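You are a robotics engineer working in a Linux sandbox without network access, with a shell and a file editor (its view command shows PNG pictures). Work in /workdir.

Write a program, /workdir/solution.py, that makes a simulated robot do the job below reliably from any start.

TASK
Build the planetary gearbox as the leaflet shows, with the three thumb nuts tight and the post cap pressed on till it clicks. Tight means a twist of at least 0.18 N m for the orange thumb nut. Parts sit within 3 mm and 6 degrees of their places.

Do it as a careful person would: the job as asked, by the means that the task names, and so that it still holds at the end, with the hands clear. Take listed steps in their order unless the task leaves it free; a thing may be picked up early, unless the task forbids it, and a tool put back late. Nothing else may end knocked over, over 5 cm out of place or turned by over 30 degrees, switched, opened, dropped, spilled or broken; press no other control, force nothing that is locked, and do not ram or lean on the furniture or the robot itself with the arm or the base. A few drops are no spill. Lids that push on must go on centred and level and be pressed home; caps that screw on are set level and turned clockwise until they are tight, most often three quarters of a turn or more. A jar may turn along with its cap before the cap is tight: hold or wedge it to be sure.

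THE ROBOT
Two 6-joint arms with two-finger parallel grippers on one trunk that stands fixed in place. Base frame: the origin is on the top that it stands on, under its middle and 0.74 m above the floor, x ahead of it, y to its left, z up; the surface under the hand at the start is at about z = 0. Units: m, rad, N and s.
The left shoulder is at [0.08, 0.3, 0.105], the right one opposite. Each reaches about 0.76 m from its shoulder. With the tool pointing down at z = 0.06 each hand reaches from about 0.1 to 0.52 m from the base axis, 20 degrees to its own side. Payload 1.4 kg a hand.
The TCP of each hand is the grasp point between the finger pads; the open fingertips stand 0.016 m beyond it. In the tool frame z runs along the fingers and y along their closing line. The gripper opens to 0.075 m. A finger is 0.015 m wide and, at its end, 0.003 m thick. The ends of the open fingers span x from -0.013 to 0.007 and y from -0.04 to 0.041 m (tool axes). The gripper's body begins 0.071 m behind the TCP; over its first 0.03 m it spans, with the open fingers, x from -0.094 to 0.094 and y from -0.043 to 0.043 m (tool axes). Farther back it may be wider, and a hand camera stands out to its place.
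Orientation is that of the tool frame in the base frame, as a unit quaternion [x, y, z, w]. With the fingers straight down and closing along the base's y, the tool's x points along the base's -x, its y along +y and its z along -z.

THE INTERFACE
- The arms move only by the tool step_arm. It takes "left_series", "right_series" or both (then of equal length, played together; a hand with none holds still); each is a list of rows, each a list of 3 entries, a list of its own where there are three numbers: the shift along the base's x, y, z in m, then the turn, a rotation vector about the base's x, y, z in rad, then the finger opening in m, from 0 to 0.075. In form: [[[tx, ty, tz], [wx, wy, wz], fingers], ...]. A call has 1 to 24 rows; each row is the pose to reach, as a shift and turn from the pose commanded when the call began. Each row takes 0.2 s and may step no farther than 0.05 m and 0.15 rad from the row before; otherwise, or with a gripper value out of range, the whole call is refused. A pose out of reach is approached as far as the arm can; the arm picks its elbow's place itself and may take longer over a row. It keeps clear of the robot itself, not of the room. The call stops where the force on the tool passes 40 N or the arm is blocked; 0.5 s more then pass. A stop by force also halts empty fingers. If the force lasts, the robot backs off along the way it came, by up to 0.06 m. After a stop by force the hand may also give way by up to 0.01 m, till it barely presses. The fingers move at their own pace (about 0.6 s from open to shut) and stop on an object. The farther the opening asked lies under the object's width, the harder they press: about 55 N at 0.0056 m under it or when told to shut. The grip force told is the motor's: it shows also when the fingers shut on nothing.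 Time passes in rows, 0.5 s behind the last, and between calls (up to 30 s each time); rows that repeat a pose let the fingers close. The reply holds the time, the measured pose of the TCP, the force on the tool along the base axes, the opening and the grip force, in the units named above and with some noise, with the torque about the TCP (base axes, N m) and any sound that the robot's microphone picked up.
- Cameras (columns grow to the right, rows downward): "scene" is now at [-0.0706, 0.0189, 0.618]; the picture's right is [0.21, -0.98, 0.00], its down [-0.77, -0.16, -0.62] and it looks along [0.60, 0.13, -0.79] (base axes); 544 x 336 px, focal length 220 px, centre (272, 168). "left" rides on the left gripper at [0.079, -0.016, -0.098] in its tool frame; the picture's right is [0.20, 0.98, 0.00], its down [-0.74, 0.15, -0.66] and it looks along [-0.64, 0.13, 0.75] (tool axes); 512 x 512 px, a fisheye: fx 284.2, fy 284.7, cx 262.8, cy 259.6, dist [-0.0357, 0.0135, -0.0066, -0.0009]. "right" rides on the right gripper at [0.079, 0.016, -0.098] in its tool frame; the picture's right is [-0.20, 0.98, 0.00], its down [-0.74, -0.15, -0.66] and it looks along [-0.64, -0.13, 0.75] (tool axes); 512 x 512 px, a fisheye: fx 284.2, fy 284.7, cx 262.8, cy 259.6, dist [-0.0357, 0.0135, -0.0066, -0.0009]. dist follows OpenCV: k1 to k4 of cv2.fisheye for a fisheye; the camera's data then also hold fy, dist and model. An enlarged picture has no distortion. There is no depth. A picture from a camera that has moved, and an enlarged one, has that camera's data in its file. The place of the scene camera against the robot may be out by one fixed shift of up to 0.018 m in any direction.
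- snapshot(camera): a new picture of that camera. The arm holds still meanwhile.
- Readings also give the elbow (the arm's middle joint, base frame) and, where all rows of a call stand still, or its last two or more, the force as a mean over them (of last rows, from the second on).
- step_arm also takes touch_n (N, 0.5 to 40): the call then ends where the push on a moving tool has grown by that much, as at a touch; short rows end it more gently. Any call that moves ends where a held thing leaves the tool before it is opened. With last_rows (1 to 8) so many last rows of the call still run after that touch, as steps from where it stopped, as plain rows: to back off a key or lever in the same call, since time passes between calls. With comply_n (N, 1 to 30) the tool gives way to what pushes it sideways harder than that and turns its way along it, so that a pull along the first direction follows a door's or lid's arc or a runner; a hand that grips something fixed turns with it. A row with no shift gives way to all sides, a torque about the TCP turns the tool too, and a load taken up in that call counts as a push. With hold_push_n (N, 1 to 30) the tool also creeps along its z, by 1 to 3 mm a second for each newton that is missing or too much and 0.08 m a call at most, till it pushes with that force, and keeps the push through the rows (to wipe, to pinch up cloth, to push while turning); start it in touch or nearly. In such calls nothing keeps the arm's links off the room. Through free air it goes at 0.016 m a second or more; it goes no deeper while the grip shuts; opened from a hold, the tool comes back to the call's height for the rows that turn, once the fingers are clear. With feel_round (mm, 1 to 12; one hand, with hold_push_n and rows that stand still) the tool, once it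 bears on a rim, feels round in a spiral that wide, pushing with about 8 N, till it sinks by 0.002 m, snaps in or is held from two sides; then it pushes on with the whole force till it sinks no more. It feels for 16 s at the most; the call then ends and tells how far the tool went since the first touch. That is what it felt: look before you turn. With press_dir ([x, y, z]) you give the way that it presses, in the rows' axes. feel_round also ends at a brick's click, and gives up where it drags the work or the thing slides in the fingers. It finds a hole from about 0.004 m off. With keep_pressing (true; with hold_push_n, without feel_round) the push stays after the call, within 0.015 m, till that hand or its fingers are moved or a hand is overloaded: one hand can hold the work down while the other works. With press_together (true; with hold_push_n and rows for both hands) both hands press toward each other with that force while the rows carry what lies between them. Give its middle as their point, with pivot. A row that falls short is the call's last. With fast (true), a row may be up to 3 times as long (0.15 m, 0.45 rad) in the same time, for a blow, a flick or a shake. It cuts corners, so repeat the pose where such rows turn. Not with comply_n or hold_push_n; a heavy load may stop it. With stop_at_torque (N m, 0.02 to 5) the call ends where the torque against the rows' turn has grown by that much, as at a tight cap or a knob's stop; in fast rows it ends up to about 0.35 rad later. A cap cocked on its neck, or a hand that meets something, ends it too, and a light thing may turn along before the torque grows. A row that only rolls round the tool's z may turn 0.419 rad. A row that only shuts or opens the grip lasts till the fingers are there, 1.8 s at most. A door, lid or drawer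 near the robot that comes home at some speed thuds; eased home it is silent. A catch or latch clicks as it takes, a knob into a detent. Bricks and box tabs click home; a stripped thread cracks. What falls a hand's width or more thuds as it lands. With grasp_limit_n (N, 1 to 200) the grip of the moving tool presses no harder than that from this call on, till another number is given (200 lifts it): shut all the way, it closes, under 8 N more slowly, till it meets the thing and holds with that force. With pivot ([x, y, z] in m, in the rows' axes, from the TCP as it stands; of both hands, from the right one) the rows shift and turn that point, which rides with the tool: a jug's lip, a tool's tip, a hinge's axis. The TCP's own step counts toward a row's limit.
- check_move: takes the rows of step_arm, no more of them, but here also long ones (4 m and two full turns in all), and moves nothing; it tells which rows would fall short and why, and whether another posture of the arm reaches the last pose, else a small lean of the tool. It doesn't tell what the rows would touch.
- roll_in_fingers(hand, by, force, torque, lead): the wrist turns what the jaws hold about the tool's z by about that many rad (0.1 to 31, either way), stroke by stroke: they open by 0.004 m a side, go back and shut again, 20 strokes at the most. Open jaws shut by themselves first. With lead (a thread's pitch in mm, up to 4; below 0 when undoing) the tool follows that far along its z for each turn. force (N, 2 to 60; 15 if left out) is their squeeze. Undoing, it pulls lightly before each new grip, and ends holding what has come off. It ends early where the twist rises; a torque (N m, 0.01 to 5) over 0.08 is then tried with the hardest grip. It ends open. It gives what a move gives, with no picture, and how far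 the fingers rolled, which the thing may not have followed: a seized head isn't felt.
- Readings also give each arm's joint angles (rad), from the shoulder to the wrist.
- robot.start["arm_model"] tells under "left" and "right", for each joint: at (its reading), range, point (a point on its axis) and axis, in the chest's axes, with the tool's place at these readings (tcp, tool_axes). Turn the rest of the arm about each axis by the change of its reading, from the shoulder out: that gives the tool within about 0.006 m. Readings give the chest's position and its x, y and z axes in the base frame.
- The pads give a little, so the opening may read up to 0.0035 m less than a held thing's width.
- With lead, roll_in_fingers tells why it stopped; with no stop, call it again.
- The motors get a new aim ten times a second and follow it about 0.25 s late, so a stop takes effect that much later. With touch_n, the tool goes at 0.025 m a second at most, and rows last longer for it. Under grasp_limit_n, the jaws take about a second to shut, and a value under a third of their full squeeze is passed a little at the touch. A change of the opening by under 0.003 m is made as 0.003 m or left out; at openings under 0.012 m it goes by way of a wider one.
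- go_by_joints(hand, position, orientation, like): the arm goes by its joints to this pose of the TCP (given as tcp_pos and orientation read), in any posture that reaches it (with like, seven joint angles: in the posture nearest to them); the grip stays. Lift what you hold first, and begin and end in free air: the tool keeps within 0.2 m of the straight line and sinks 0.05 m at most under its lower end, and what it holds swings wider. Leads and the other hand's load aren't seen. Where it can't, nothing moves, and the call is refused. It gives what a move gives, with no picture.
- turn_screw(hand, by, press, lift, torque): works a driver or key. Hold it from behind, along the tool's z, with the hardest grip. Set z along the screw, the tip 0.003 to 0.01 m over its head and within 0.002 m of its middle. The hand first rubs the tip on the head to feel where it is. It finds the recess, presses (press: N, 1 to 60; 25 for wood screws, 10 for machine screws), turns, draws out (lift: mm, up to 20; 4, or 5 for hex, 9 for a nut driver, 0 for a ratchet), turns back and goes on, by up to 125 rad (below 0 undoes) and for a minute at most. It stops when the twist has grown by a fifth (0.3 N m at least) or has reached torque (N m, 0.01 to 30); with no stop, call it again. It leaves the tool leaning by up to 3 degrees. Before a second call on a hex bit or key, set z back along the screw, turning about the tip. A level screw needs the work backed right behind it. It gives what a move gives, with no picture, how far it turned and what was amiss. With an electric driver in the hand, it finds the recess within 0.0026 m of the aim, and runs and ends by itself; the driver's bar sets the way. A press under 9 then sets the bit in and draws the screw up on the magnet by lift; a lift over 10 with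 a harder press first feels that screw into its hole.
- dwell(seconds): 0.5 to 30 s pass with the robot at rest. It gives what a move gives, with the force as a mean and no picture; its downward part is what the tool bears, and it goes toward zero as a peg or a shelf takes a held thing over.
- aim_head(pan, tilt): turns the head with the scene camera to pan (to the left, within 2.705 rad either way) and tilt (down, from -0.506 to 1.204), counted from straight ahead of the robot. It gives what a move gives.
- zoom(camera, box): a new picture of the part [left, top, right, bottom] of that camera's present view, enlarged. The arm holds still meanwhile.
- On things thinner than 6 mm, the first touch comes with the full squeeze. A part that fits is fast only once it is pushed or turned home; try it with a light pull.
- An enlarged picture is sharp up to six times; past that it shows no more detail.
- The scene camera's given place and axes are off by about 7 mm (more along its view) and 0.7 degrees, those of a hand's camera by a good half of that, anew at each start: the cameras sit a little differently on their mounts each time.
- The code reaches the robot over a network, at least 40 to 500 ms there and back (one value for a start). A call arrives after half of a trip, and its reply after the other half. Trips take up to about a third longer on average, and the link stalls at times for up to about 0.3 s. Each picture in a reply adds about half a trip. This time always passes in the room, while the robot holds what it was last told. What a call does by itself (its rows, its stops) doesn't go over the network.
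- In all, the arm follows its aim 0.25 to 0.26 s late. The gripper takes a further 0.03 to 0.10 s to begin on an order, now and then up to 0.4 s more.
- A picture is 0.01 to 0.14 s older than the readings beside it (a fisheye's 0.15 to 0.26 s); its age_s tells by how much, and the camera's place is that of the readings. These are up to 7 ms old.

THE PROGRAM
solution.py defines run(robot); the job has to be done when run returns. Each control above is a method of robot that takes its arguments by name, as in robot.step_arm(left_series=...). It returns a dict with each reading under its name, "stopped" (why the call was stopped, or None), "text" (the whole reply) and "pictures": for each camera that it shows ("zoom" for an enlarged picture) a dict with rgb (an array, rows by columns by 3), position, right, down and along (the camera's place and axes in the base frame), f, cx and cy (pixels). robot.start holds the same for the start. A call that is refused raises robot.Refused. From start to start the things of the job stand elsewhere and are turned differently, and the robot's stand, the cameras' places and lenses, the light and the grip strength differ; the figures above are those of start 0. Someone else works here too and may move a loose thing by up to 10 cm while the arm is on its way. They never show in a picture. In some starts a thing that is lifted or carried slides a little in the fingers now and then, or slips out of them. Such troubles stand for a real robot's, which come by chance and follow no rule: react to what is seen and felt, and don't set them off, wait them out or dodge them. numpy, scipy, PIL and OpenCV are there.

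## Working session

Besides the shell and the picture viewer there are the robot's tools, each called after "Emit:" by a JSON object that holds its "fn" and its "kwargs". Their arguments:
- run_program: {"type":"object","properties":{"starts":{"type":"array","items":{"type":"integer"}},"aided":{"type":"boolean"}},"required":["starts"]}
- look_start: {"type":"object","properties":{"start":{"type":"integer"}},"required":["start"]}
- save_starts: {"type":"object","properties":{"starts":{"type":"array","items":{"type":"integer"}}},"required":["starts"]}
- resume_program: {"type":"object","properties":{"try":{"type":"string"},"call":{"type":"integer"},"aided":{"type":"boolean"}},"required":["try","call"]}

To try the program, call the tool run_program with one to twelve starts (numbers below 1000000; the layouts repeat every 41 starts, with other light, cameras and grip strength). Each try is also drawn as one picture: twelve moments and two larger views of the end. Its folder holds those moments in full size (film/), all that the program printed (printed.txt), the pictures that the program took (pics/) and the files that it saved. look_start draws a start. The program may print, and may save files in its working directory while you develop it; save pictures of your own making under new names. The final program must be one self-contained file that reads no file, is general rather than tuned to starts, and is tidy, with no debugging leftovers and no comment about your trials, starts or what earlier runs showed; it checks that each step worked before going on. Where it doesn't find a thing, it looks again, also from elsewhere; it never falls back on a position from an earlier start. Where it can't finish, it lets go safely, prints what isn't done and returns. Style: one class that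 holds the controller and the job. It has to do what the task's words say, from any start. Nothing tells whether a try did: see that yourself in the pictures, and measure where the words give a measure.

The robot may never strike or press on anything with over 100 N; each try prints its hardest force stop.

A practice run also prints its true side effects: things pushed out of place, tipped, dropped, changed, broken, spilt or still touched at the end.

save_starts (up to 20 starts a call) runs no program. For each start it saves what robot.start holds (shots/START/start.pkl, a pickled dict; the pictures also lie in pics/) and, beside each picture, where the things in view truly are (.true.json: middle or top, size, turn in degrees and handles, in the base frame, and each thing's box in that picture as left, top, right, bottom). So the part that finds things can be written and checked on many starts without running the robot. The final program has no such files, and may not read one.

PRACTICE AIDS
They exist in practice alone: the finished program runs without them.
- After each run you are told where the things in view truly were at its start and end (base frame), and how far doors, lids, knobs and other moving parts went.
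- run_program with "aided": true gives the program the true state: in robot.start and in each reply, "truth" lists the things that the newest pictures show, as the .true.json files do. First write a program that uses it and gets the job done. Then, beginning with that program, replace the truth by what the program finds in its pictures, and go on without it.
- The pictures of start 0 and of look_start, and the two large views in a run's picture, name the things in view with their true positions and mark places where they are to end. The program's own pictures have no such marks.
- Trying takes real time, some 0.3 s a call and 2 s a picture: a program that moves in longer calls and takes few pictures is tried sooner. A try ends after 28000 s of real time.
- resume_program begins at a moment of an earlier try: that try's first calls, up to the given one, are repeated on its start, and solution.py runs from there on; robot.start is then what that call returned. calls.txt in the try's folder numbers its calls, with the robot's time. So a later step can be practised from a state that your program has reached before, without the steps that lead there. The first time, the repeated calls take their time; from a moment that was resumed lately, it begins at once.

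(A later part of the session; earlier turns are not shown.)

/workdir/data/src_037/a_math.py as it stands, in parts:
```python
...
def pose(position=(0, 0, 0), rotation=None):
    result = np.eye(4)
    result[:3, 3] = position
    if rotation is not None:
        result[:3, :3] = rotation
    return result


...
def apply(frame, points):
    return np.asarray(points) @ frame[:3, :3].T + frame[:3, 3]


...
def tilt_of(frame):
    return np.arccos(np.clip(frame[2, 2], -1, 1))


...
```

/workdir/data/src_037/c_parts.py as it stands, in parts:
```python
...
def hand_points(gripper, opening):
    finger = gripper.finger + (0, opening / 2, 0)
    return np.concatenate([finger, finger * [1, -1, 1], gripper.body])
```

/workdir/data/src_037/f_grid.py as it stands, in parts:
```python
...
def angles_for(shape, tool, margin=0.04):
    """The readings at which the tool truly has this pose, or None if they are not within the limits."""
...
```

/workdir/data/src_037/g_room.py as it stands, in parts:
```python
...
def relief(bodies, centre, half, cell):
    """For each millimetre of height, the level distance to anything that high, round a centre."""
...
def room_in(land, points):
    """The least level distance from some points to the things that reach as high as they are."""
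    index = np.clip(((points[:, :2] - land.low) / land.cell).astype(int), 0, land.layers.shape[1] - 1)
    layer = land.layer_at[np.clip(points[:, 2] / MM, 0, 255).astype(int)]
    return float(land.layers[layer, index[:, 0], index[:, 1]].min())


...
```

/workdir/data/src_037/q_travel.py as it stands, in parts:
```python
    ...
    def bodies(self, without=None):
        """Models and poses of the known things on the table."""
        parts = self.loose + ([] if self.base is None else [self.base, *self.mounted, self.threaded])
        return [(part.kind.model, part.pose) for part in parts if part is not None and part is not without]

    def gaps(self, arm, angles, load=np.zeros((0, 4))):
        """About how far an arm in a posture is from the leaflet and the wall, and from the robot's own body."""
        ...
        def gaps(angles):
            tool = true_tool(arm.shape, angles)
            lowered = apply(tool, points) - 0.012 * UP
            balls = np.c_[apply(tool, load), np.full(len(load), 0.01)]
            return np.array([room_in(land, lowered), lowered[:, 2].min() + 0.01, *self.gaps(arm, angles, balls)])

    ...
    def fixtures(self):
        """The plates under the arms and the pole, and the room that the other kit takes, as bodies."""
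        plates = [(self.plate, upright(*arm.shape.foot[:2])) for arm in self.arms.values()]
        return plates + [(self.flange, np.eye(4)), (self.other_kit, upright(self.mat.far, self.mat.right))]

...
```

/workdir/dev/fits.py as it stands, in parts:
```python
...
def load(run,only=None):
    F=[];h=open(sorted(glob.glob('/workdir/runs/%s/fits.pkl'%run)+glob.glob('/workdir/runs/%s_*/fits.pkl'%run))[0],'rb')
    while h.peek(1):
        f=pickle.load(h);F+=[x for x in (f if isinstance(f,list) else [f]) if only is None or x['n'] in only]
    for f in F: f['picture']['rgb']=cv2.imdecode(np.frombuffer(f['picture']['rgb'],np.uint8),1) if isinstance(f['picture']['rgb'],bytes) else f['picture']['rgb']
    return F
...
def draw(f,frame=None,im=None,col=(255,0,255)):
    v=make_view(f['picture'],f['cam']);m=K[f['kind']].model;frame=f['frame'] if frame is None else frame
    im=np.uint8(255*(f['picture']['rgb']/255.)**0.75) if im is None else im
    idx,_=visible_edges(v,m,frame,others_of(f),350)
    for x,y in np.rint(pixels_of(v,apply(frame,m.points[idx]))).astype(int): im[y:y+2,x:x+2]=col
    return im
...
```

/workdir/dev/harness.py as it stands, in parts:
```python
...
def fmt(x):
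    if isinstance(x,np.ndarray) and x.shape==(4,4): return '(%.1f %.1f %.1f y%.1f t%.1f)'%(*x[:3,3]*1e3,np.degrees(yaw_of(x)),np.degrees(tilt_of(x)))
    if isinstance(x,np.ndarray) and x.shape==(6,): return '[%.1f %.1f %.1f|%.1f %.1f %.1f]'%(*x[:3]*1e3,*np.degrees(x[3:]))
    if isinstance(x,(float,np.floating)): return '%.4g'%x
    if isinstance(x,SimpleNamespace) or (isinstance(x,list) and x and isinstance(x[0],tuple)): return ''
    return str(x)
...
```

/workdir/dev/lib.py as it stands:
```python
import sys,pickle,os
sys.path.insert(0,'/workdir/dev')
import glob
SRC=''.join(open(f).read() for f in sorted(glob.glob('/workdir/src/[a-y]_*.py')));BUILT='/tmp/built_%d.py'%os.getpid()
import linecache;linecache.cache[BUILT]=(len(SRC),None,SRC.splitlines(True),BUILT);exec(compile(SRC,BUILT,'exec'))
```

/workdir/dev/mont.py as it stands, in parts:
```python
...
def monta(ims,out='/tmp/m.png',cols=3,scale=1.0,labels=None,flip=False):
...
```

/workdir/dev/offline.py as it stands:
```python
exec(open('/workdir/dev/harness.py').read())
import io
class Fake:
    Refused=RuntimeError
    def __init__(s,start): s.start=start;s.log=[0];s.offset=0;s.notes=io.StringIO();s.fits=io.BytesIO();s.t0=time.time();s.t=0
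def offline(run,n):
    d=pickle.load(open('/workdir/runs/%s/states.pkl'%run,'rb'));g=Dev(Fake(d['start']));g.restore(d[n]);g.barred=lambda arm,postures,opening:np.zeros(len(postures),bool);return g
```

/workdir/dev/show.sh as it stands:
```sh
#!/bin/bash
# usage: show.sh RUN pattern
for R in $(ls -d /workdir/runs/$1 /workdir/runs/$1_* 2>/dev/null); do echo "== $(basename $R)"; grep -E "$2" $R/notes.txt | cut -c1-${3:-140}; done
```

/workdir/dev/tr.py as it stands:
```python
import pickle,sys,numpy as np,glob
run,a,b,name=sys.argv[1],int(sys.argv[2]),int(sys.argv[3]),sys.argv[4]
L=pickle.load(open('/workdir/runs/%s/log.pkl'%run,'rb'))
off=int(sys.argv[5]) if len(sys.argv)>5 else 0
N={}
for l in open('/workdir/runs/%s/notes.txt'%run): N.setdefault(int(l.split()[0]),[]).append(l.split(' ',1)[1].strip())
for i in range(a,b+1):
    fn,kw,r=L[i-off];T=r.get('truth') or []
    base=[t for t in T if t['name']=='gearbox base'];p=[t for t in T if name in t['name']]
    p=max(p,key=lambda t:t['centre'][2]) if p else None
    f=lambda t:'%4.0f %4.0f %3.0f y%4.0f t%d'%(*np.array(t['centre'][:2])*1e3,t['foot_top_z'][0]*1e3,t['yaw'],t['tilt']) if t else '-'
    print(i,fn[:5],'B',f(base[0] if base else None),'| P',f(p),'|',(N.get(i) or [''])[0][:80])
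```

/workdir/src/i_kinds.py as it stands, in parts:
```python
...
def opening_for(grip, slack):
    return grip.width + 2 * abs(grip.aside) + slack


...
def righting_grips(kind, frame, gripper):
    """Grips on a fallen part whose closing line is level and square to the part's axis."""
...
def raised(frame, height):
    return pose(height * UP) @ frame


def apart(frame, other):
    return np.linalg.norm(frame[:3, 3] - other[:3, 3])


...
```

```bash
cd /workdir; dev/show.sh 038 'DROPPED|RESULT|SETBACK|resting' 150 | grep -v "slipped out" | awk '/DROPPED/{d=$0;next} /RESULT ok/{ if (d ~ /t[1-9]/ || x) print d "\n" x $0; else print "   (ok upright " $4 ")"; x="";next} /RESULT FAIL/{print d "\n" x $0;x="";next} /^==/{print x $0;x="";next} {x=x $0 "\n"}' | grep -v "ok upright"; dev/show.sh 038 'RESULT' | grep -c "RESULT ok"
```

```text
== 038_start205
168 DROPPED sun (208 -63 14 t101)
252 SETBACK the sun is not where it was
268 resting place sun 0.49 0.2385 (246.6 -90.4 7.4 y58.9 t28.1)
301 resting place sun 0 0.01557 (163.7 -103.8 0.0 y76.9 t0.0)
314 RESULT ok sun (149 -108 25 t0)
605 DROPPED cap (389 207 8 t180)
627 resting place cap 1.89 0.4437 (201.1 29.1 13.7 y-12.5 t108.3)
666 resting place cap 0.21 0.07468 (291.8 52.7 2.0 y-42.9 t12.0)
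697 resting place cap 0 0.01306 (431.5 159.6 0.0 y25.9 t0.0)
710 RESULT ok cap (416 156 8 t0)
726 DROPPED planet (371 214 14 t118) (74 157 14 t0) (247 473 14 t0)
748 resting place planet 0.63 0.3339 (227.4 233.4 9.0 y52.9 t36.1)
927 resting place planet 0 0.0209 (289.9 35.5 0.0 y-33.2 t0.0)
941 RESULT ok planet (216 239 14 t0) (277 35 14 t0) (247 473 14 t0)
970 DROPPED nut (212 136 12 t90) (114 -171 8 t0) (183 83 8 t0)
997 resting place nut 0.21 0.3353 (241.3 136.7 1.2 y48.3 t12.0)
1058 resting place nut 0 0.01598 (260.8 88.0 0.0 y17.9 t0.0)
1071 RESULT ok nut (226 131 8 t0) (114 -171 8 t0) (246 84 8 t0)
1203 DROPPED cap (330 309 10 t86)
1124 resting place cap 1.47 0.7019 (354.9 310.8 9.9 y-82.8 t84.2)
1155 resting place cap 0.56 0.3466 (287.7 351.4 5.1 y102.6 t32.1)
1229 resting place cap 0.63 0.3809 (331.4 323.7 5.6 y5.8 t36.1)
1262 resting place cap 0 0.01208 (375.5 320.8 0.0 y-10.8 t0.0)
1275 RESULT ok cap (359 317 8 t0)
1298 DROPPED crank (354 250 18 t0)
1280 SETBACK the crank is not where it was
1311 RESULT ok crank (354 250 18 t0)
1392 DROPPED sun (229 -120 14 t101)
1404 SETBACK the sun is not where it was
1420 resting place sun 0.77 0.5457 (300.5 -26.9 10.7 y135.6 t44.1)
1437 SETBACK no hand can take the sun to its place
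1441 SETBACK no hand can take the sun to its place
1445 SETBACK no hand can take the sun to its place
1449 SETBACK no hand can take the sun to its place
1453 SETBACK no hand can take the sun to its place
1457 SETBACK no hand can take the sun to its place
1458 RESULT FAIL sun loop (316 9 14 t100)
== 038_start207
252 DROPPED sun (294 -103 19 t86)
299 SETBACK the sun is not where it was
313 SETBACK the sun is not where it was
327 SETBACK the sun is not where it was
387 SETBACK the sun is not where it was
447 SETBACK no hand can take the sun to its place
462 SETBACK the sun is not where it was
477 SETBACK the sun is not where it was
478 RESULT FAIL sun loop (294 -103 19 t86)
== 038_start209
353 DROPPED nut (528 190 8 t0) (276 350 8 t180) (236 22 8 t0)
385 resting place nut 1.82 0.7066 (216.5 471.6 16.3 y31.4 t104.3)
414 SETBACK the grip on the nut failed
439 resting place nut 0.28 0.1871 (322.7 444.0 1.7 y38.5 t16.0)
465 resting place nut 0 0.00582 (318.8 99.2 0.0 y-41.3 t0.0)
486 RESULT ok nut (328 98 8 t0) (331 443 8 t0) (236 22 8 t0)
609 DROPPED cap (359 463 10 t86)
631 resting place cap 0.21 0.3015 (280.1 413.4 2.0 y131.4 t12.0)
669 resting place cap 0 0.009179 (276.9 470.1 0.0 y1.2 t0.0)
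682 RESULT ok cap (286 470 8 t0)
609 DROPPED cap (359 463 10 t86)
696 resting place bearing 0 0.003719 (328.1 389.2 0.0 y13.3 t0.0)
715 SETBACK the bearing is not where it was
830 SETBACK no hand can take the bearing to its place
855 SETBACK the bearing is not where it was
862 SETBACK the bearing is not where it was
869 SETBACK the bearing is not where it was
946 SETBACK the bearing is not where it was
964 SETBACK the bearing is not where it was
976 SETBACK the bearing is not where it was
977 RESULT FAIL bearing loop (340 389 5 t0)
1176 DROPPED nut (266 20 8 t0) (318 428 8 t0) (236 23 8 t0)
1190 SETBACK the cap is not where it was
1202 SETBACK left arm: stopped in row 7 (left hand): the force on the tool passed its limit at 46 N (the readings are from after the stop); the comman
1214 SETBACK the cap is not where it was
1228 SETBACK the cap is not where it was
1242 SETBACK the cap is not where it was
1355 SETBACK the cap is not where it was
1369 SETBACK the cap is not where it was
1383 SETBACK the cap is not where it was
1384 RESULT FAIL cap loop (284 489 8 t0)
1408 DROPPED crank (233 107 12 t90)
1427 resting place crank 0.35 0.1571 (289.1 83.5 5.3 y-123.4 t20.1)
1459 resting place crank 0 0.005809 (302.4 76.1 0.0 y-56.7 t0.0)
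1472 RESULT ok crank (320 63 18 t0)
== 038_start212
1127 DROPPED planet (91 9 14 t117) (444 158 14 t0) (173 255 14 t0)
1136 SETBACK no hand can take the planet to its place
1140 SETBACK no hand can take the planet to its place
1144 SETBACK no hand can take the planet to its place
1148 SETBACK no hand can take the planet to its place
1151 SETBACK no hand can take the planet to its place
1154 SETBACK no hand can take the planet to its place
1157 SETBACK no hand can take the planet to its place
1158 RESULT FAIL planet loop (91 9 14 t117) (444 158 14 t0) (173 255 14 t0)
1237 DROPPED nut (169 -213 8 t0) (285 -240 8 t0) (147 -79 10 t41)
1246 SETBACK no hand can take the nut to its place
1250 SETBACK no hand can take the nut to its place
1254 SETBACK no hand can take the nut to its place
1258 SETBACK no hand can take the nut to its place
1262 SETBACK no hand can take the nut to its place
1266 SETBACK no hand can take the nut to its place
1269 SETBACK no hand can take the nut to its place
1270 RESULT FAIL nut loop (169 -213 8 t0) (285 -240 8 t0) (147 -79 10 t41)
1290 DROPPED cap (333 124 10 t86)
1310 resting place cap 0.63 0.4046 (367.0 131.2 5.6 y-25.8 t36.1)
1339 resting place cap 0 0.00303 (287.5 139.2 0.0 y-6.9 t0.0)
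1352 RESULT ok cap (296 140 8 t0)
== 038_start214
214 DROPPED planet (215 267 14 t0) (127 213 14 t118) (367 366 14 t0)
261 resting place planet 0.91 0.7027 (266.1 -83.5 12.2 y-0.8 t52.1)
390 resting place planet 0 0.006168 (225.5 -73.0 0.0 y-93.7 t0.0)
407 RESULT ok planet (227 -72 14 t0) (268 -83 14 t0) (367 366 14 t0)
648 DROPPED cap (407 -101 8 t180)
668 resting place cap 1.89 0.5155 (260.7 160.6 13.7 y-16.5 t108.3)
698 resting place cap 0.14 0.5093 (320.4 -125.0 1.3 y91.3 t8.0)
733 resting place cap 0 0.005934 (275.5 166.0 0.0 y15.4 t0.0)
746 RESULT ok cap (275 165 8 t0)
== 038_start217
338 DROPPED sun (352 4 15 t99)
359 SETBACK the grip on the sun failed
416 resting place sun 1.05 0.6931 (209.9 -1.7 14.0 y160.7 t60.2)
435 SETBACK no hand can take the sun to its place
439 SETBACK no hand can take the sun to its place
443 SETBACK no hand can take the sun to its place
447 SETBACK no hand can take the sun to its place
450 SETBACK no hand can take the sun to its place
453 SETBACK no hand can take the sun to its place
454 RESULT FAIL sun loop (181 20 14 t100)
473 DROPPED nut (252 -124 8 t0) (409 -155 8 t180) (184 51 8 t0)
502 resting place nut 1.89 0.4508 (227.2 174.0 16.9 y17.3 t108.3)
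538 resting place nut 0 0.008738 (363.7 -36.7 0.0 y54.2 t0.0)
564 resting place nut 0.28 0.1192 (182.2 -33.8 1.7 y-78.3 t16.0)
590 resting place nut 0 0.0104 (342.2 5.7 0.0 y56.0 t0.0)
624 resting place nut 0 0.01421 (312.6 242.8 0.0 y91.3 t0.0)
654 resting place nut 0 0.01864 (365.5 -4.7 0.0 y17.3 t0.0)
680 resting place nut 0 0.04194 (293.8 31.9 0.0 y39.6 t0.0)
707 resting place nut 0 0.01685 (239.7 140.7 0.0 y85.8 t0.0)
751 resting place nut 0 0.008558 (305.7 31.1 0.0 y115.0 t0.0)
764 RESULT FAIL nut loop (252 -124 8 t0) (183 -33 8 t0) (307 32 8 t0)
785 DROPPED crank (248 -27 12 t90)
800 SETBACK there is no room for the fingers at the crank
819 resting place crank 0.21 0.4208 (286.3 -52.6 3.4 y-146.6 t12.0)
873 resting place crank 0 0.03787 (288.6 -80.5 0.0 y-92.7 t0.0)
901 resting place crank 0 0.01069 (294.4 -70.5 0.0 y-62.0 t0.0)
914 RESULT ok crank (302 -82 18 t0)
947 DROPPED planet (196 478 14 t0) (143 169 14 t0) (237 130 14 t120)
923 SETBACK the planet is not where it was
966 resting place planet 0.7 0.3527 (205.1 153.1 10.0 y-131.7 t40.1)
1153 resting place planet 0 0.01925 (251.7 -2.1 0.0 y78.9 t0.0)
1166 RESULT ok planet (196 478 14 t0) (253 -2 14 t0) (205 150 14 t0)
1271 DROPPED cap (334 379 10 t86)
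1285 SETBACK no hand can take the cap to its place
1289 SETBACK no hand can take the cap to its place
1293 SETBACK no hand can take the cap to its place
1297 SETBACK no hand can take the cap to its place
1301 SETBACK no hand can take the cap to its place
1304 SETBACK no hand can take the cap to its place
1307 SETBACK no hand can take the cap to its place
1308 RESULT FAIL cap loop (334 379 10 t86)
1374 DROPPED planet (196 478 14 t0) (253 -2 14 t0) (251 152 17 t90)
1400 resting place planet 0.21 0.2556 (202.0 193.9 3.2 y-159.6 t12.0)
1436 resting place planet 0 0.01281 (249.4 39.3 0.0 y135.8 t0.0)
1454 RESULT ok planet (196 478 14 t0) (251 39 14 t0) (203 193 14 t0)
1471 DROPPED nut (252 -124 8 t0) (182 -34 8 t0) (204 -20 8 t180)
1493 SETBACK there is no room for the fingers at the nut
1497 SETBACK no hand can take the nut to its place
1501 SETBACK no hand can take the nut to its place
1505 SETBACK no hand can take the nut to its place
1509 SETBACK no hand can take the nut to its place
1514 RESULT ok nut (252 -124 8 t0) (182 -34 8 t0) (204 -20 8 t180)
1471 DROPPED nut (252 -124 8 t0) (182 -34 8 t0) (204 -20 8 t180)
1519 SETBACK the cap is not where it was
1523 SETBACK no hand can take the cap to its place
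1527 SETBACK no hand can take the cap to its place
1531 SETBACK no hand can take the cap to its place
1535 SETBACK no hand can take the cap to its place
1539 SETBACK no hand can take the cap to its place
1543 SETBACK no hand can take the cap to its place
1547 SETBACK no hand can take the cap to its place
1548 RESULT FAIL cap loop (334 379 10 t86)
== 038_start221
133 DROPPED cap (461 -10 10 t87)
70 SETBACK there is no room for the fingers at the cap
152 resting place cap 1.26 0.6299 (259.8 -107.3 9.4 y131.0 t72.2)
184 resting place cap 0.21 0.4181 (416.2 202.4 2.0 y-97.8 t12.0)
217 resting place cap 0 0.009201 (206.7 49.9 0.0 y-45.2 t0.0)
230 RESULT ok cap (199 51 8 t0)
630 DROPPED cap 
652 resting place cap 1.89 0.4387 (209.1 166.5 13.7 y31.6 t108.3)
685 resting place cap 0.21 0.4525 (231.7 23.5 2.0 y151.2 t12.0)
735 resting place cap 0 0.01125 (231.8 -111.6 0.0 y-7.8 t0.0)
748 RESULT ok cap (226 -111 8 t0)
771 DROPPED crank (510 101 18 t0)
753 SETBACK the crank is not where it was
778 RESULT ok crank (510 101 18 t0)
== 038_start225
618 DROPPED nut 
637 resting place nut 1.89 0.5177 (251.2 330.8 17.1 y117.7 t108.3)
663 resting place nut 0 0.004803 (438.7 117.6 0.0 y-6.6 t0.0)
694 resting place nut 0.28 0.09028 (327.5 368.2 1.7 y35.8 t16.0)
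722 resting place nut 0 0.008396 (304.7 49.1 0.0 y-40.9 t0.0)
740 RESULT ok nut (307 51 8 t0) (329 369 8 t0) (74 57 8 t0)
778 DROPPED crank (392 69 17 t90)
997 resting place crank 0.91 0.6431 (452.2 120.1 15.0 y130.2 t52.1)
1028 resting place crank 0.91 0.6895 (273.2 -1.2 12.2 y102.0 t52.1)
1105 SETBACK the crank is not where it was
1260 SETBACK the crank is not where it was
1380 SETBACK the crank is not where it was
1433 SETBACK the crank is not where it was
1588 RESULT ok crank (289 20 20 t58)
100
```

```bash
cd /workdir && sed -n '/TEST bearing/,/^870 /p' runs/038_start209/notes.txt | grep -v " lower " | cut -c1-150 | awk '$2!="examine" || $(NF-2)>0.3' | head -60; sed -n '/TEST cap/,$p' runs/038_start209/notes.txt | awk '$1>1170 && $1<1232' | cut -c1-250 | awk '$2!="examine" || $(NF-2)>0.3'; grep "DROPPED ring" runs/038_start209/notes.txt
```

```text
682 CHECKPOINT TEST bearing t= 638.6 real 657.8 cpu 89.37
682 plan bearing left 2.574 None (418.9 404.1 0.0 y0.1 t0.0) (418.3 419.1 17.9 y0.1 t171.4) 0.015
686 examine bearing  (418.7 403.2 0.0 y0.2 t0.0) 0.5362  0.6384 0.35
686 examine bearing  (418.7 403.2 0.0 y0.4 t0.0) 0.5255  0.6595 0.42
694 at pick bearing [0.9 0.3 0.4|0.1 -0.1 0.0]
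695 width bearing -0.002
696 resting place bearing 0 0.003719 (328.1 389.2 0.0 y13.3 t0.0)
699 held bearing  (327.4 388.5 60.2 y13.1 t0.2) 0.1297  [0.2 -0.0 0.0|0.1 0.0 -0.0]
708 plan bearing left 0.09698 (316.4 250.3 10.0 y-16.7 t0.0) (328.1 389.2 0.0 y13.3 t0.0) (327.5 389.1 17.9 y13.3 t171.4) 0
712 examine bearing  (331.1 389.8 -0.0 y13.4 t0.0) 0.3263  0.2015 0.42
714 examine nut  (309.2 429.0 0.0 y7.4 t0.0) 0.7244  0.7326 0.35
714 examine nut  (302.9 422.2 3.9 y60.7 t39.3) 0.3156  0.307 0.42
714 examine nut  (319.0 430.2 4.0 y-170.5 t39.3) 0.312  0.4083 0.42
714 examine nut  (312.9 435.1 3.9 y-123.2 t39.3) 0.4545  0.5444 0.42
714 examine nut  (311.9 438.6 3.9 y-93.7 t39.5) 0.3282  0.4299 0.42
714 examine nut  (301.4 431.2 4.0 y-27.9 t38.8) 0.3139  0.3339 0.42
714 examine nut  (316.2 438.7 12.9 y-117.5 t91.0) 0.3124  0.3554 0.42
714 examine nut  (318.9 420.4 12.9 y147.9 t89.5) 0.3677  0.3116 0.42
714 examine nut  (309.7 429.6 16.0 y0.0 t180.0) 0.3777  0.454 0.42
715 examine nut  (309.2 429.1 0.0 y7.5 t0.0) 0.7146  0.7688 0.35
715 examine nut  (312.6 435.2 3.8 y-121.6 t39.1) 0.3387  0.5342 0.42
715 examine nut  (306.5 434.5 3.9 y-51.1 t39.5) 0.3294  0.3982 0.42
715 examine nut  (302.3 422.9 4.0 y40.7 t39.5) 0.3255  0.3153 0.42
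715 examine nut  (317.5 434.2 3.9 y-150.2 t39.3) 0.3186  0.4773 0.42
715 examine nut  (319.3 420.8 13.0 y142.7 t89.6) 0.368  0.3124 0.42
715 SETBACK the bearing is not where it was
719 examine bearing  (329.6 387.7 15.0 y48.6 t89.8) 0.3241  0.2787 0.42
820 examine cap  (275.9 490.8 -0.0 y0.6 t0.0) 0.6373  0.6425 0.35
820 examine cap  (268.7 496.1 10.0 y-33.7 t90.0) 0.3198  0.268 0.42
820 examine cap  (275.8 490.7 15.0 y153.4 t180.0) 0.4582  0.4727 0.42
821 examine cap  (275.9 490.8 -0.0 y1.1 t0.0) 0.6397  0.5988 0.35
821 examine cap  (281.3 495.9 10.0 y-147.0 t89.3) 0.3248  0.2021 0.42
821 examine cap  (268.1 495.2 10.0 y-27.5 t89.4) 0.3167  0.2605 0.42
821 examine cap  (278.5 481.2 10.0 y88.1 t89.8) 0.3608  0.2588 0.42
821 examine cap  (275.8 490.8 15.0 y90.0 t180.0) 0.4585  0.4271 0.42
821 examine cap  (285.2 471.1 -0.0 y2.7 t0.0) 0.4807  0.4664 0.42
830 examine bearing  (-1.4 290.1 15.0 y126.0 t89.8) 0.3228  0.3366 0.42
830 examine bearing  (-6.6 297.4 15.0 y-54.0 t90.2) 0.4413  0.2959 0.42
830 plan bearing left inf None (-6.6 297.4 15.0 y-54.0 t90.2) (-7.1 298.1 23.9 y-54.0 t135.3) 0
830 SETBACK no hand can take the bearing to its place
851 examine bearing  (332.3 389.3 0.0 y0.6 t0.0) 0.5176  0.4702 0.35
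851 examine bearing  (316.1 394.7 15.0 y-37.4 t89.7) 0.3134  0.3276 0.42
851 examine bearing  (316.2 394.9 15.0 y-33.5 t90.7) 0.3356  0.3381 0.42
851 examine bearing  (324.5 389.0 15.0 y137.7 t89.8) 0.3447  0.3504 0.42
851 examine bearing  (328.7 394.9 15.0 y151.9 t90.0) 0.3324  0.3367 0.42
851 plan bearing left 0.04536 (316.4 250.3 10.0 y-31.7 t0.0) (332.3 389.3 0.0 y0.6 t0.0) (331.7 389.1 17.9 y15.6 t171.4) 0
854 examine bearing  (322.9 383.0 15.0 y116.8 t90.0) 0.4651  0.3657 0.42
854 examine bearing  (322.9 383.0 15.0 y116.8 t90.1) 0.4447  0.2867 0.42
854 examine bearing  (315.7 389.3 14.9 y-67.4 t90.0) 0.3203  0.377 0.42
854 examine bearing  (316.1 389.7 15.0 y-63.1 t89.9) 0.4436  0.2862 0.42
855 SETBACK the bearing is not where it was
858 plan bearing left 3.266 None (322.9 383.0 15.0 y0.6 t90.0) (318.8 391.0 23.5 y116.8 t147.9) 0
861 examine bearing  (329.2 390.4 0.0 y-0.3 t0.0) 0.4824  0.4691 0.35
862 SETBACK the bearing is not where it was
865 plan bearing left 0.09537 (316.4 250.3 10.0 y-46.7 t0.0) (329.2 390.4 0.0 y0.6 t0.0) (328.8 390.1 17.9 y30.6 t171.4) 0
869 SETBACK the bearing is not where it was
873 examine bearing  (334.3 391.7 14.9 y91.4 t89.6) 0.3012  0.2341 0.42
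895 examine bearing  (332.6 388.5 15.0 y62.1 t90.4) 0.3099  0.2218 0.42
895 examine bearing  (325.4 402.5 15.0 y134.5 t89.7) 0.3073  0.251 0.42
923 examine bearing  (327.4 402.9 15.0 y168.7 t89.6) 0.3143  0.23 0.42
1172 at pick nut [-0.2 0.3 -0.8|-0.0 -0.2 0.1]
1173 width nut -0.0019
1176 DROPPED nut (266 20 8 t0) (318 428 8 t0) (236 23 8 t0)
1176 SETBACK the nut slipped out of the fingers
1182 RESULT ok nut (266 20 8 t0) (318 428 8 t0) (236 23 8 t0)
1182 CHECKPOINT TEST cap t= 1231 real 1314 cpu 194.6
1185 plan cap left 0.05433 (316.4 250.3 79.0 y-61.7 t0.0) (275.9 490.8 -0.0 y0.6 t0.0) (275.5 490.4 19.4 y45.6 t171.4) 0
1188 examine cap  (275.4 490.4 -0.0 y1.1 t0.0) 0.333  0.2707 0.42
1190 examine bearing  (331.4 391.1 -0.0 y0.5 t0.0) 0.4934  0.4517 0.35
1190 SETBACK the cap is not where it was
1196 plan cap left 0.04131 (316.4 250.3 79.0 y-46.7 t0.0) (275.9 490.8 -0.0 y1.2 t0.0) (275.5 490.5 19.4 y31.2 t171.4) 0
1199 examine cap  (276.8 488.6 -0.0 y0.3 t0.0) 0.3847  0.3738 0.35
1199 examine cap  (270.3 493.6 10.0 y-51.2 t90.0) 0.3068  0.301 0.42
1199 examine cap  (276.8 488.6 -0.0 y1.6 t0.0) 0.3816  0.3615 0.42
1202 SETBACK left arm: stopped in row 7 (left hand): the force on the tool passed its limit at 46 N (the readings are from after the stop); the commanded pose is now the measured one
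1207 examine cap  (276.4 489.5 -0.0 y-0.2 t0.0) 0.4027  0.3709 0.35
1207 examine cap  (269.6 494.2 10.0 y-51.4 t90.0) 0.4017  0.317 0.42
1207 examine cap  (278.8 482.4 10.0 y128.8 t89.8) 0.311  0.4461 0.42
1207 examine cap  (279.9 493.1 10.1 y-132.1 t89.7) 0.3173  0.2595 0.42
1207 examine cap  (275.9 489.0 15.0 y-90.0 t180.0) 0.3296  0.2814 0.42
1210 plan cap left 0.1736 (316.4 250.3 79.0 y-76.7 t0.0) (276.4 489.5 -0.0 y-0.2 t0.0) (276.1 489.0 19.4 y59.8 t171.4) 0
1213 examine cap  (273.1 487.5 10.0 y162.1 t89.9) 0.3388  0.4262 0.42
1214 SETBACK the cap is not where it was
1221 examine cap  (277.5 489.4 -0.0 y0.1 t0.0) 0.4434  0.4904 0.35
1221 examine cap  (286.3 483.8 10.0 y114.6 t89.5) 0.3737  0.356 0.42
1221 examine cap  (282.0 490.5 10.1 y-161.9 t89.6) 0.3531  0.3242 0.42
1221 examine cap  (281.5 491.4 10.0 y-153.8 t89.7) 0.3982  0.3635 0.42
1221 examine cap  (269.5 484.7 9.9 y30.6 t90.1) 0.3505  0.3244 0.42
1221 examine cap  (276.6 488.9 15.0 y-26.6 t180.0) 0.3949  0.4037 0.42
1224 plan cap left 0.1222 (316.4 250.3 79.0 y-76.7 t0.0) (277.5 489.4 -0.0 y0.1 t0.0) (277.2 488.9 19.4 y60.1 t171.4) 0
1227 examine cap  (262.6 485.3 10.0 y-16.6 t89.9) 0.314  0.2883 0.42
1227 examine cap  (273.8 487.2 10.0 y163.0 t89.8) 0.3933  0.4335 0.42
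1228 SETBACK the cap is not where it was
578 DROPPED ring (454 464 24 t0)
```

```bash
cd /workdir && cat > dev/best.py <<'E'
exec(open('/workdir/dev/fits.py').read().split("if __name__")[0])
ns=list(map(int,sys.argv[2].split(',')));F=load(sys.argv[1],ns);ims=[];lab=[]
for n in ns:
    fs=[f for f in F if f['n']==n]
    if not fs: continue
    f=max(fs,key=lambda f:f['conf']);ims.append(draw(f)[::-1,::-1]);lab.append('%d %s %s %.2f t%.0f'%(n,f['what'],f['kind'],f['conf'],np.degrees(tilt_of(f['frame']))))
monta(ims,cols=int(sys.argv[3]),labels=lab,scale=float(sys.argv[4]))
E
python dev/best.py 038_start209 699,712,854,861,1188,1199 3 0.8; python dev/tr.py 038_start209 693 706 ring; python dev/tr.py 038_start209 693 706 bearing
```

```text
693 step_ B  334  249   0 y -92 t0 | P  456  464   0 y   9 t0 | 
694 step_ B  334  249   0 y -92 t0 | P  456  464   0 y   9 t0 | at pick bearing [0.9 0.3 0.4|0.1 -0.1 0.0]
695 step_ B  334  249   0 y -92 t0 | P  455  468   0 y   8 t0 | width bearing -0.002
696 step_ B  334  249   0 y -92 t0 | P  430  418  59 y  45 t0 | resting place bearing 0 0.003719 (328.1 389.2 0.0 y13.3 t0.0)
697 step_ B  334  249   0 y -92 t0 | P  338  387  60 y  58 t0 | 
698 dwell B  334  249   0 y -92 t0 | P  339  387  60 y  58 t0 | 
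699 zoom B  334  249   0 y -92 t0 | P  339  387  60 y  58 t0 | held bearing  (327.4 388.5 60.2 y13.1 t0.2) 0.1297  [0.2 -0.0 0.0|0.1 0.0 -0.0]
700 step_ B  334  249   0 y -92 t0 | P  328  435  -1 y  50 t1 | 
701 step_ B  334  249   0 y -92 t0 | P  329  435   0 y  50 t0 | lower 0.007387 [0.4 -0.4 1.4|-0.4 -0.1 -0.0] 1.6 0
702 step_ B  334  249   0 y -92 t0 | P  329  435   0 y  50 t0 | lower 0.005699 [0.4 -0.4 1.7|-0.4 -0.1 -0.0] 1.2 0
703 step_ B  334  249   0 y -92 t0 | P  328  435   0 y  50 t0 | lower 0.003206 [-0.5 0.3 1.2|-0.4 -0.1 0.1] 1.2 0
704 step_ B  334  249   0 y -92 t0 | P  328  435   0 y  50 t0 | lower 0.001152 [0.6 -0.1 1.1|-0.4 0.0 -0.0] 0.9 0
705 step_ B  334  249   0 y -92 t0 | P  328  435   0 y  50 t0 | lower -0.0002446 [-0.3 0.1 1.7|-0.4 0.0 0.1] 4.4 0
706 step_ B  334  249   0 y -92 t0 | P  328  436   0 y  50 t0 | 
693 step_ B  334  249   0 y -92 t0 | P  428  403   0 y  50 t0 | 
694 step_ B  334  249   0 y -92 t0 | P  428  403   0 y  50 t0 | at pick bearing [0.9 0.3 0.4|0.1 -0.1 0.0]
695 step_ B  334  249   0 y -92 t0 | P  430  419   0 y  45 t0 | width bearing -0.002
696 step_ B  334  249   0 y -92 t0 | P  430  418  59 y  45 t0 | resting place bearing 0 0.003719 (328.1 389.2 0.0 y13.3 t0.0)
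697 step_ B  334  249   0 y -92 t0 | P  338  387  60 y  58 t0 | 
698 dwell B  334  249   0 y -92 t0 | P  339  387  60 y  58 t0 | 
699 zoom B  334  249   0 y -92 t0 | P  339  387  60 y  58 t0 | held bearing  (327.4 388.5 60.2 y13.1 t0.2) 0.1297  [0.2 -0.0 0.0|0.1 0.0 -0.0]
700 step_ B  334  249   0 y -92 t0 | P  339  388   9 y  58 t0 | 
701 step_ B  334  249   0 y -92 t0 | P  341  388   8 y  58 t0 | lower 0.007387 [0.4 -0.4 1.4|-0.4 -0.1 -0.0] 1.6 0
702 step_ B  334  249   0 y -92 t0 | P  341  388   6 y  58 t0 | lower 0.005699 [0.4 -0.4 1.7|-0.4 -0.1 -0.0] 1.2 0
703 step_ B  334  249   0 y -92 t0 | P  340  389   4 y  58 t0 | lower 0.003206 [-0.5 0.3 1.2|-0.4 -0.1 0.1] 1.2 0
704 step_ B  334  249   0 y -92 t0 | P  340  389   1 y  58 t0 | lower 0.001152 [0.6 -0.1 1.1|-0.4 0.0 -0.0] 0.9 0
705 step_ B  334  249   0 y -92 t0 | P  340  389   0 y  58 t0 | lower -0.0002446 [-0.3 0.1 1.7|-0.4 0.0 0.1] 4.4 0
706 step_ B  334  249   0 y -92 t0 | P  340  389   0 y  58 t0 | 
```

View /tmp/m.png

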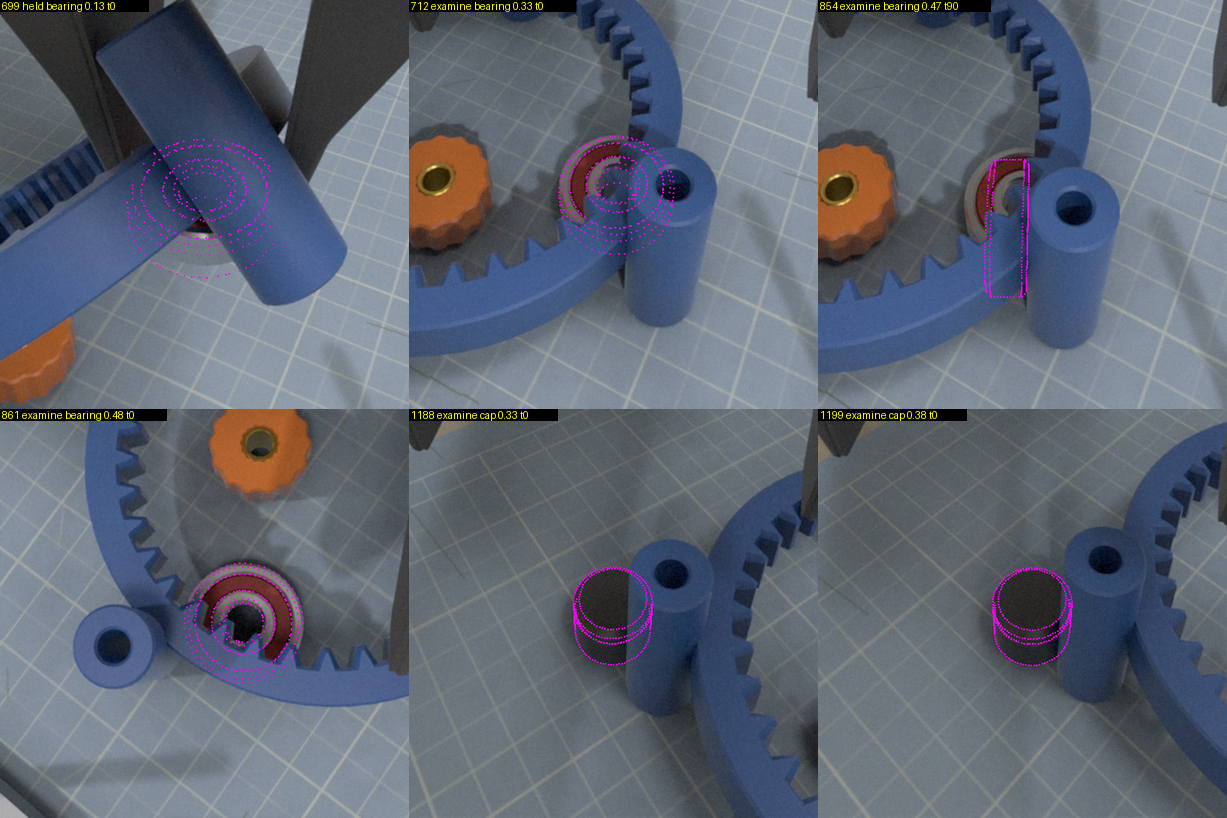

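```bash
cd /workdir && cat > dev/cases.py <<'E'
exec(open('/workdir/dev/offline.py').read())
def case(run,n):
    d=pickle.load(open('/workdir/runs/%s/states.pkl'%run,'rb'));n0=max(k for k in d if k!='start' and k<=n);g=offline(run,n0)
    h=open('/workdir/runs/%s/fits.pkl'%run,'rb');best=None
    while h.peek(1):
        f=pickle.load(h)
        if f['n']>n: break
        if f['what']=='examine' and f['conf']>0.42 and (best is None or f['n']>best['n'] or f['conf']>best['conf']): best=f
    k=g.kinds[best['kind']]
    g.loose=[SimpleNamespace(kind=g.kinds[m],pose=q,seat=None,in_hand=None) for m,q in best['others'] if not isinstance(m,int) and m!='base']
    part=SimpleNamespace(kind=k,pose=best['frame'],seat=None,in_hand=None);g.loose.append(part);return g,part
CASES=[('038_start205',1441),('038_start212',1140),('038_start212',1250),('038_start217',439),('038_start217',1289),('038_start217',1501)]
if __name__=='__main__':
  for run,n in CASES:
    g,part=case(run,n);print(run,n,part.kind.name,fmt(part.pose),'near',[(p.kind.name,round(apart(p.pose,part.pose)*1e3)) for p in g.loose+[g.base] if p is not part and apart(p.pose,part.pose)<0.14])
    land=relief(g.bodies()+g.fixtures(),part.pose[:3,3],0.2,MM)
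    for grip in righting_grips(part.kind,part.pose,g.gripper)[:14]:
        tool=part.pose@grip.tool;pts=apply(tool,hand_points(g.gripper,opening_for(grip,PICK_SLACK)));s=''
        for arm in g.arms.values():
            q=[angles_for(arm.shape,raised(tool,h),0.05) for h in (0,PICK_LIFT)]
            s+=' %s %s'%(arm.side,'unreach' if q[0] is None or q[1] is None else 'gaps %.0f %.0f'%tuple(np.min([g.gaps(arm,a) for a in q],0)*1e3))
        print('   tilt %.0f cost %.1f room %.1f floor %.1f'%(180-np.degrees(tilt_of(tool)),grip.cost,room_in(land,pts)*1e3,np.min(pts[:,2]-0.1*np.linalg.norm(pts-tool[:3,3],axis=1))*1e3),s)
E
python dev/cases.py; sed -n 1,119p src/b_shape.py | sed -n '/def relief/,$p'; grep -n "def relief" -A28 src/*.py | head -50
```

```text
038_start205 1441 sun (320.2 -7.6 18.4 y61.3 t100.0) near [('planet', 56), ('nut', 114), ('base', 109)]
   tilt 45 cost 7.2 room -0.5 floor 0.4  left unreach right gaps 158 176
   tilt 36 cost 6.8 room -0.5 floor 3.6  left unreach right gaps 151 182
   tilt 23 cost 6.1 room -0.5 floor 3.5  left unreach right gaps 139 176
   tilt 9 cost 5.4 room -0.5 floor 3.5  left gaps 124 178 right gaps 124 136
   tilt 9 cost 4.5 room -0.5 floor 3.6  left gaps 106 186 right unreach
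   tilt 23 cost 3.7 room -0.5 floor 3.6  left gaps 86 191 right unreach
   tilt 32 cost 3.2 room -0.5 floor 3.6  left gaps 68 193 right unreach
   tilt 45 cost 3.2 room -0.5 floor 0.4  left gaps 101 192 right unreach
   tilt 36 cost 3.7 room -0.5 floor 3.6  left gaps 120 191 right unreach
   tilt 23 cost 4.4 room -0.5 floor 3.5  left gaps 136 188 right unreach
   tilt 9 cost 5.1 room -0.5 floor 3.5  left gaps 148 174 right unreach
038_start212 1140 planet (79.3 -4.3 20.7 y63.6 t117.8) near [('nut', 90)]
   tilt 45 cost 8.2 room -0.5 floor 4.0  left unreach right gaps 363 -15
   tilt 36 cost 7.7 room -0.5 floor 6.8  left unreach right gaps 363 -17
   tilt 23 cost 7.0 room -0.5 floor 6.7  left unreach right gaps 357 -15
   tilt 9 cost 6.3 room -0.5 floor 6.7  left unreach right gaps 309 -9
   tilt 9 cost 5.4 room -0.5 floor 6.8  left unreach right gaps 258 -0
   tilt 23 cost 4.6 room -0.5 floor 6.8  left unreach right unreach
   tilt 32 cost 4.2 room -0.5 floor 6.8  left unreach right unreach
   tilt 45 cost 4.2 room -0.5 floor 4.0  left gaps 6 -1 right unreach
   tilt 36 cost 4.6 room -0.5 floor 6.8  left gaps 37 -5 right unreach
   tilt 23 cost 5.3 room -0.5 floor 6.7  left gaps 84 -7 right unreach
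   tilt 9 cost 6.0 room -0.5 floor 6.7  left gaps 135 -15 right unreach
   tilt 9 cost 6.9 room -0.5 floor 6.8  left gaps 182 -17 right unreach
   tilt 23 cost 7.7 room -0.5 floor 6.8  left unreach right unreach
   tilt 32 cost 8.2 room -0.5 floor 6.8  left unreach right unreach
038_start212 1250 nut (140.6 -75.4 3.9 y-102.4 t40.7) near [('crank', 60)]
   tilt 45 cost 4.1 room -0.5 floor -0.7  left gaps 117 56 right unreach
   tilt 36 cost 3.7 room -0.5 floor 2.4  left gaps 132 58 right unreach
   tilt 23 cost 3.0 room -0.5 floor 2.3  left gaps 158 61 right unreach
   tilt 9 cost 2.3 room -0.5 floor 2.3  left gaps 193 44 right unreach
   tilt 9 cost 1.4 room -0.5 floor 2.3  left unreach right unreach
   tilt 23 cost 0.6 room -0.5 floor 2.4  left unreach right unreach
   tilt 32 cost 0.1 room -0.5 floor 2.4  left unreach right unreach
   tilt 45 cost 0.1 room -0.5 floor -0.7  left unreach right gaps 312 -15
   tilt 36 cost 0.6 room -0.5 floor 2.4  left unreach right gaps 310 9
   tilt 23 cost 1.3 room -0.5 floor 2.3  left unreach right gaps 303 21
   tilt 9 cost 2.0 room -0.5 floor 2.3  left unreach right gaps 292 47
   tilt 9 cost 2.9 room -0.5 floor 2.3  left unreach right gaps 279 55
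   tilt 23 cost 3.7 room -0.5 floor 2.4  left unreach right unreach
   tilt 32 cost 4.1 room -0.5 floor 2.4  left unreach right unreach
038_start217 439 sun (202.3 9.5 18.1 y157.1 t99.9) near [('crank', 88), ('planet', 84), ('nut', 49)]
   tilt 45 cost 7.2 room -0.5 floor 0.2  left unreach right gaps 225 100
   tilt 36 cost 6.8 room -0.5 floor 3.4  left unreach right gaps 237 96
   tilt 23 cost 6.1 room -0.5 floor 3.4  left unreach right gaps 258 78
   tilt 9 cost 5.4 room -0.5 floor 3.3  left unreach right gaps 287 52
   tilt 9 cost 4.5 room -0.5 floor 3.4  left unreach right gaps 326 23
   tilt 23 cost 3.7 room -0.5 floor 3.4  left unreach right gaps 342 3
   tilt 32 cost 3.2 room -0.5 floor 3.4  left gaps 215 -9 right gaps 343 -9
   tilt 45 cost 3.2 room -0.5 floor 0.2  left gaps 208 -9 right gaps 344 22
   tilt 36 cost 3.7 room -0.5 floor 3.4  left gaps 224 2 right gaps 343 38
   tilt 23 cost 4.4 room -0.5 floor 3.4  left gaps 253 18 right gaps 322 53
   tilt 9 cost 5.1 room -0.5 floor 3.3  left gaps 283 41 right gaps 298 73
038_start217 1289 cap (336.3 385.3 10.1 y-116.4 t89.9) near [('bearing', 40), ('carrier', 65), ('ring', 76)]
   tilt 45 cost 6.7 room -0.5 floor -2.6  left unreach right unreach
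   tilt 36 cost 6.2 room -0.5 floor 0.6  left unreach right unreach
   tilt 23 cost 5.6 room -0.5 floor 0.6  left unreach right unreach
   tilt 9 cost 4.8 room -0.5 floor 0.6  left unreach right unreach
   tilt 9 cost 3.9 room -0.5 floor 0.6  left unreach right unreach
   tilt 23 cost 3.2 room -0.5 floor 0.6  left gaps 143 115 right unreach
   tilt 32 cost 2.7 room -0.5 floor 0.6  left gaps 163 112 right unreach
   tilt 45 cost 2.7 room -0.5 floor -2.6  left gaps 165 141 right unreach
   tilt 36 cost 3.2 room -0.5 floor 0.6  left gaps 150 154 right unreach
   tilt 23 cost 3.8 room -0.5 floor 0.6  left gaps 130 160 right unreach
   tilt 9 cost 4.6 room -0.5 floor 0.6  left gaps 108 158 right unreach
   tilt 9 cost 5.5 room -0.5 floor 0.6  left gaps 76 142 right unreach
   tilt 23 cost 6.2 room -0.5 floor 0.6  left gaps 39 119 right unreach
   tilt 32 cost 6.7 room -0.5 floor 0.6  left unreach right unreach
038_start217 1501 nut (203.4 -19.7 16.0 y0.0 t180.0) near [('nut', 117), ('nut', 31), ('bearing', 42), ('crank', 105), ('planet', 76)]
   tilt 45 cost 7.4 room -0.5 floor -4.2  left unreach right gaps 272 122
   tilt 36 cost 7.9 room -0.5 floor -1.2  left unreach right gaps 282 118
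   tilt 23 cost 8.6 room -0.5 floor -1.2  left unreach right gaps 295 105
   tilt 9 cost 9.3 room -0.5 floor -1.2  left unreach right gaps 303 90
   tilt 9 cost 8.6 room -0.5 floor -1.2  left unreach right gaps 310 74
   tilt 23 cost 7.9 room -0.5 floor -1.2  left unreach right gaps 313 63
   tilt 32 cost 7.4 room -0.5 floor -1.2  left unreach right unreach
   tilt 45 cost 7.4 room -0.5 floor -4.2  left unreach right gaps 239 124
   tilt 36 cost 7.9 room -0.5 floor -1.2  left unreach right gaps 250 121
   tilt 23 cost 8.6 room -0.5 floor -1.2  left unreach right gaps 269 102
   tilt 9 cost 9.3 room -0.5 floor -1.2  left unreach right gaps 293 81
   tilt 9 cost 8.6 room -0.5 floor -1.2  left unreach right gaps 312 58
   tilt 23 cost 7.9 room -0.5 floor -1.2  left unreach right gaps 313 42
   tilt 32 cost 7.4 room -0.5 floor -1.2  left unreach right gaps 314 32
src/g_room.py:9:def relief(bodies, centre, half, cell):
src/g_room.py-10-    """For each millimetre of height, the level distance to anything that high, round a centre."""
src/g_room.py-11-    low, count = np.asarray(centre[:2]) - half, int(2 * half / cell)
src/g_room.py-12-    heights = np.zeros((count, count), np.uint8)
src/g_room.py-13-    for model, frame in bodies:
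src/g_room.py-14-        points = apply(frame, model.skin)
src/g_room.py-15-        index = np.floor((points[:, :2] - low) / cell).astype(int)
src/g_room.py-16-        inside = np.all((index >= 0) & (index < count), 1)
src/g_room.py-17-        np.maximum.at(heights, tuple(index[inside].T), np.clip(np.rint(points[inside, 2] / MM), 0, 250).astype(np.uint8))
src/g_room.py-18-    heights = cv2.morphologyEx(heights, cv2.MORPH_CLOSE, np.ones((2, 2), np.uint8), borderValue=0)
src/g_room.py-19-    levels = np.unique(heights)
src/g_room.py-20-    layers = [cv2.distanceTransform(np.uint8(heights <= level), cv2.DIST_L2, 5) for level in levels]
src/g_room.py-21-    return SimpleNamespace(low=low, cell=cell, layers=(np.minimum(layers, 0.05 / cell) - 0.5) * cell,
src/g_room.py-22-                           layer_at=np.searchsorted(levels, np.arange(256), 'right') - 1)
src/g_room.py-23-
src/g_room.py-24-
src/g_room.py-25-def room_in(land, points):
src/g_room.py-26-    """The least level distance from some points to the things that reach as high as they are."""
src/g_room.py-27-    index = np.clip(((points[:, :2] - land.low) / land.cell).astype(int), 0, land.layers.shape[1] - 1)
src/g_room.py-28-    layer = land.layer_at[np.clip(points[:, 2] / MM, 0, 255).astype(int)]
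src/g_room.py-29-    return float(land.layers[layer, index[:, 0], index[:, 1]].min())
src/g_room.py-30-
src/g_room.py-31-
src/g_room.py-32-HAND_BALLS = np.array([[-44, 0, -115, 34], [-44, 0, -165, 38], [-68, 30, -72, 34], [-68, -30, -72, 34],
src/g_room.py-33-                       [-18, 32, -68, 32], [-18, -32, -68, 32], [-15, 0, -25, 36], [0, 0, 0, 20], [35, 0, -120, 18]]) * MM
src/g_room.py-34-
src/g_room.py-35-
src/g_room.py-36-def arm_balls(shape, angles):
src/g_room.py-37-    """Rows of x, y, z and radius that hold the foot and the upper arm, the forearm, and the hand of an arm."""
```

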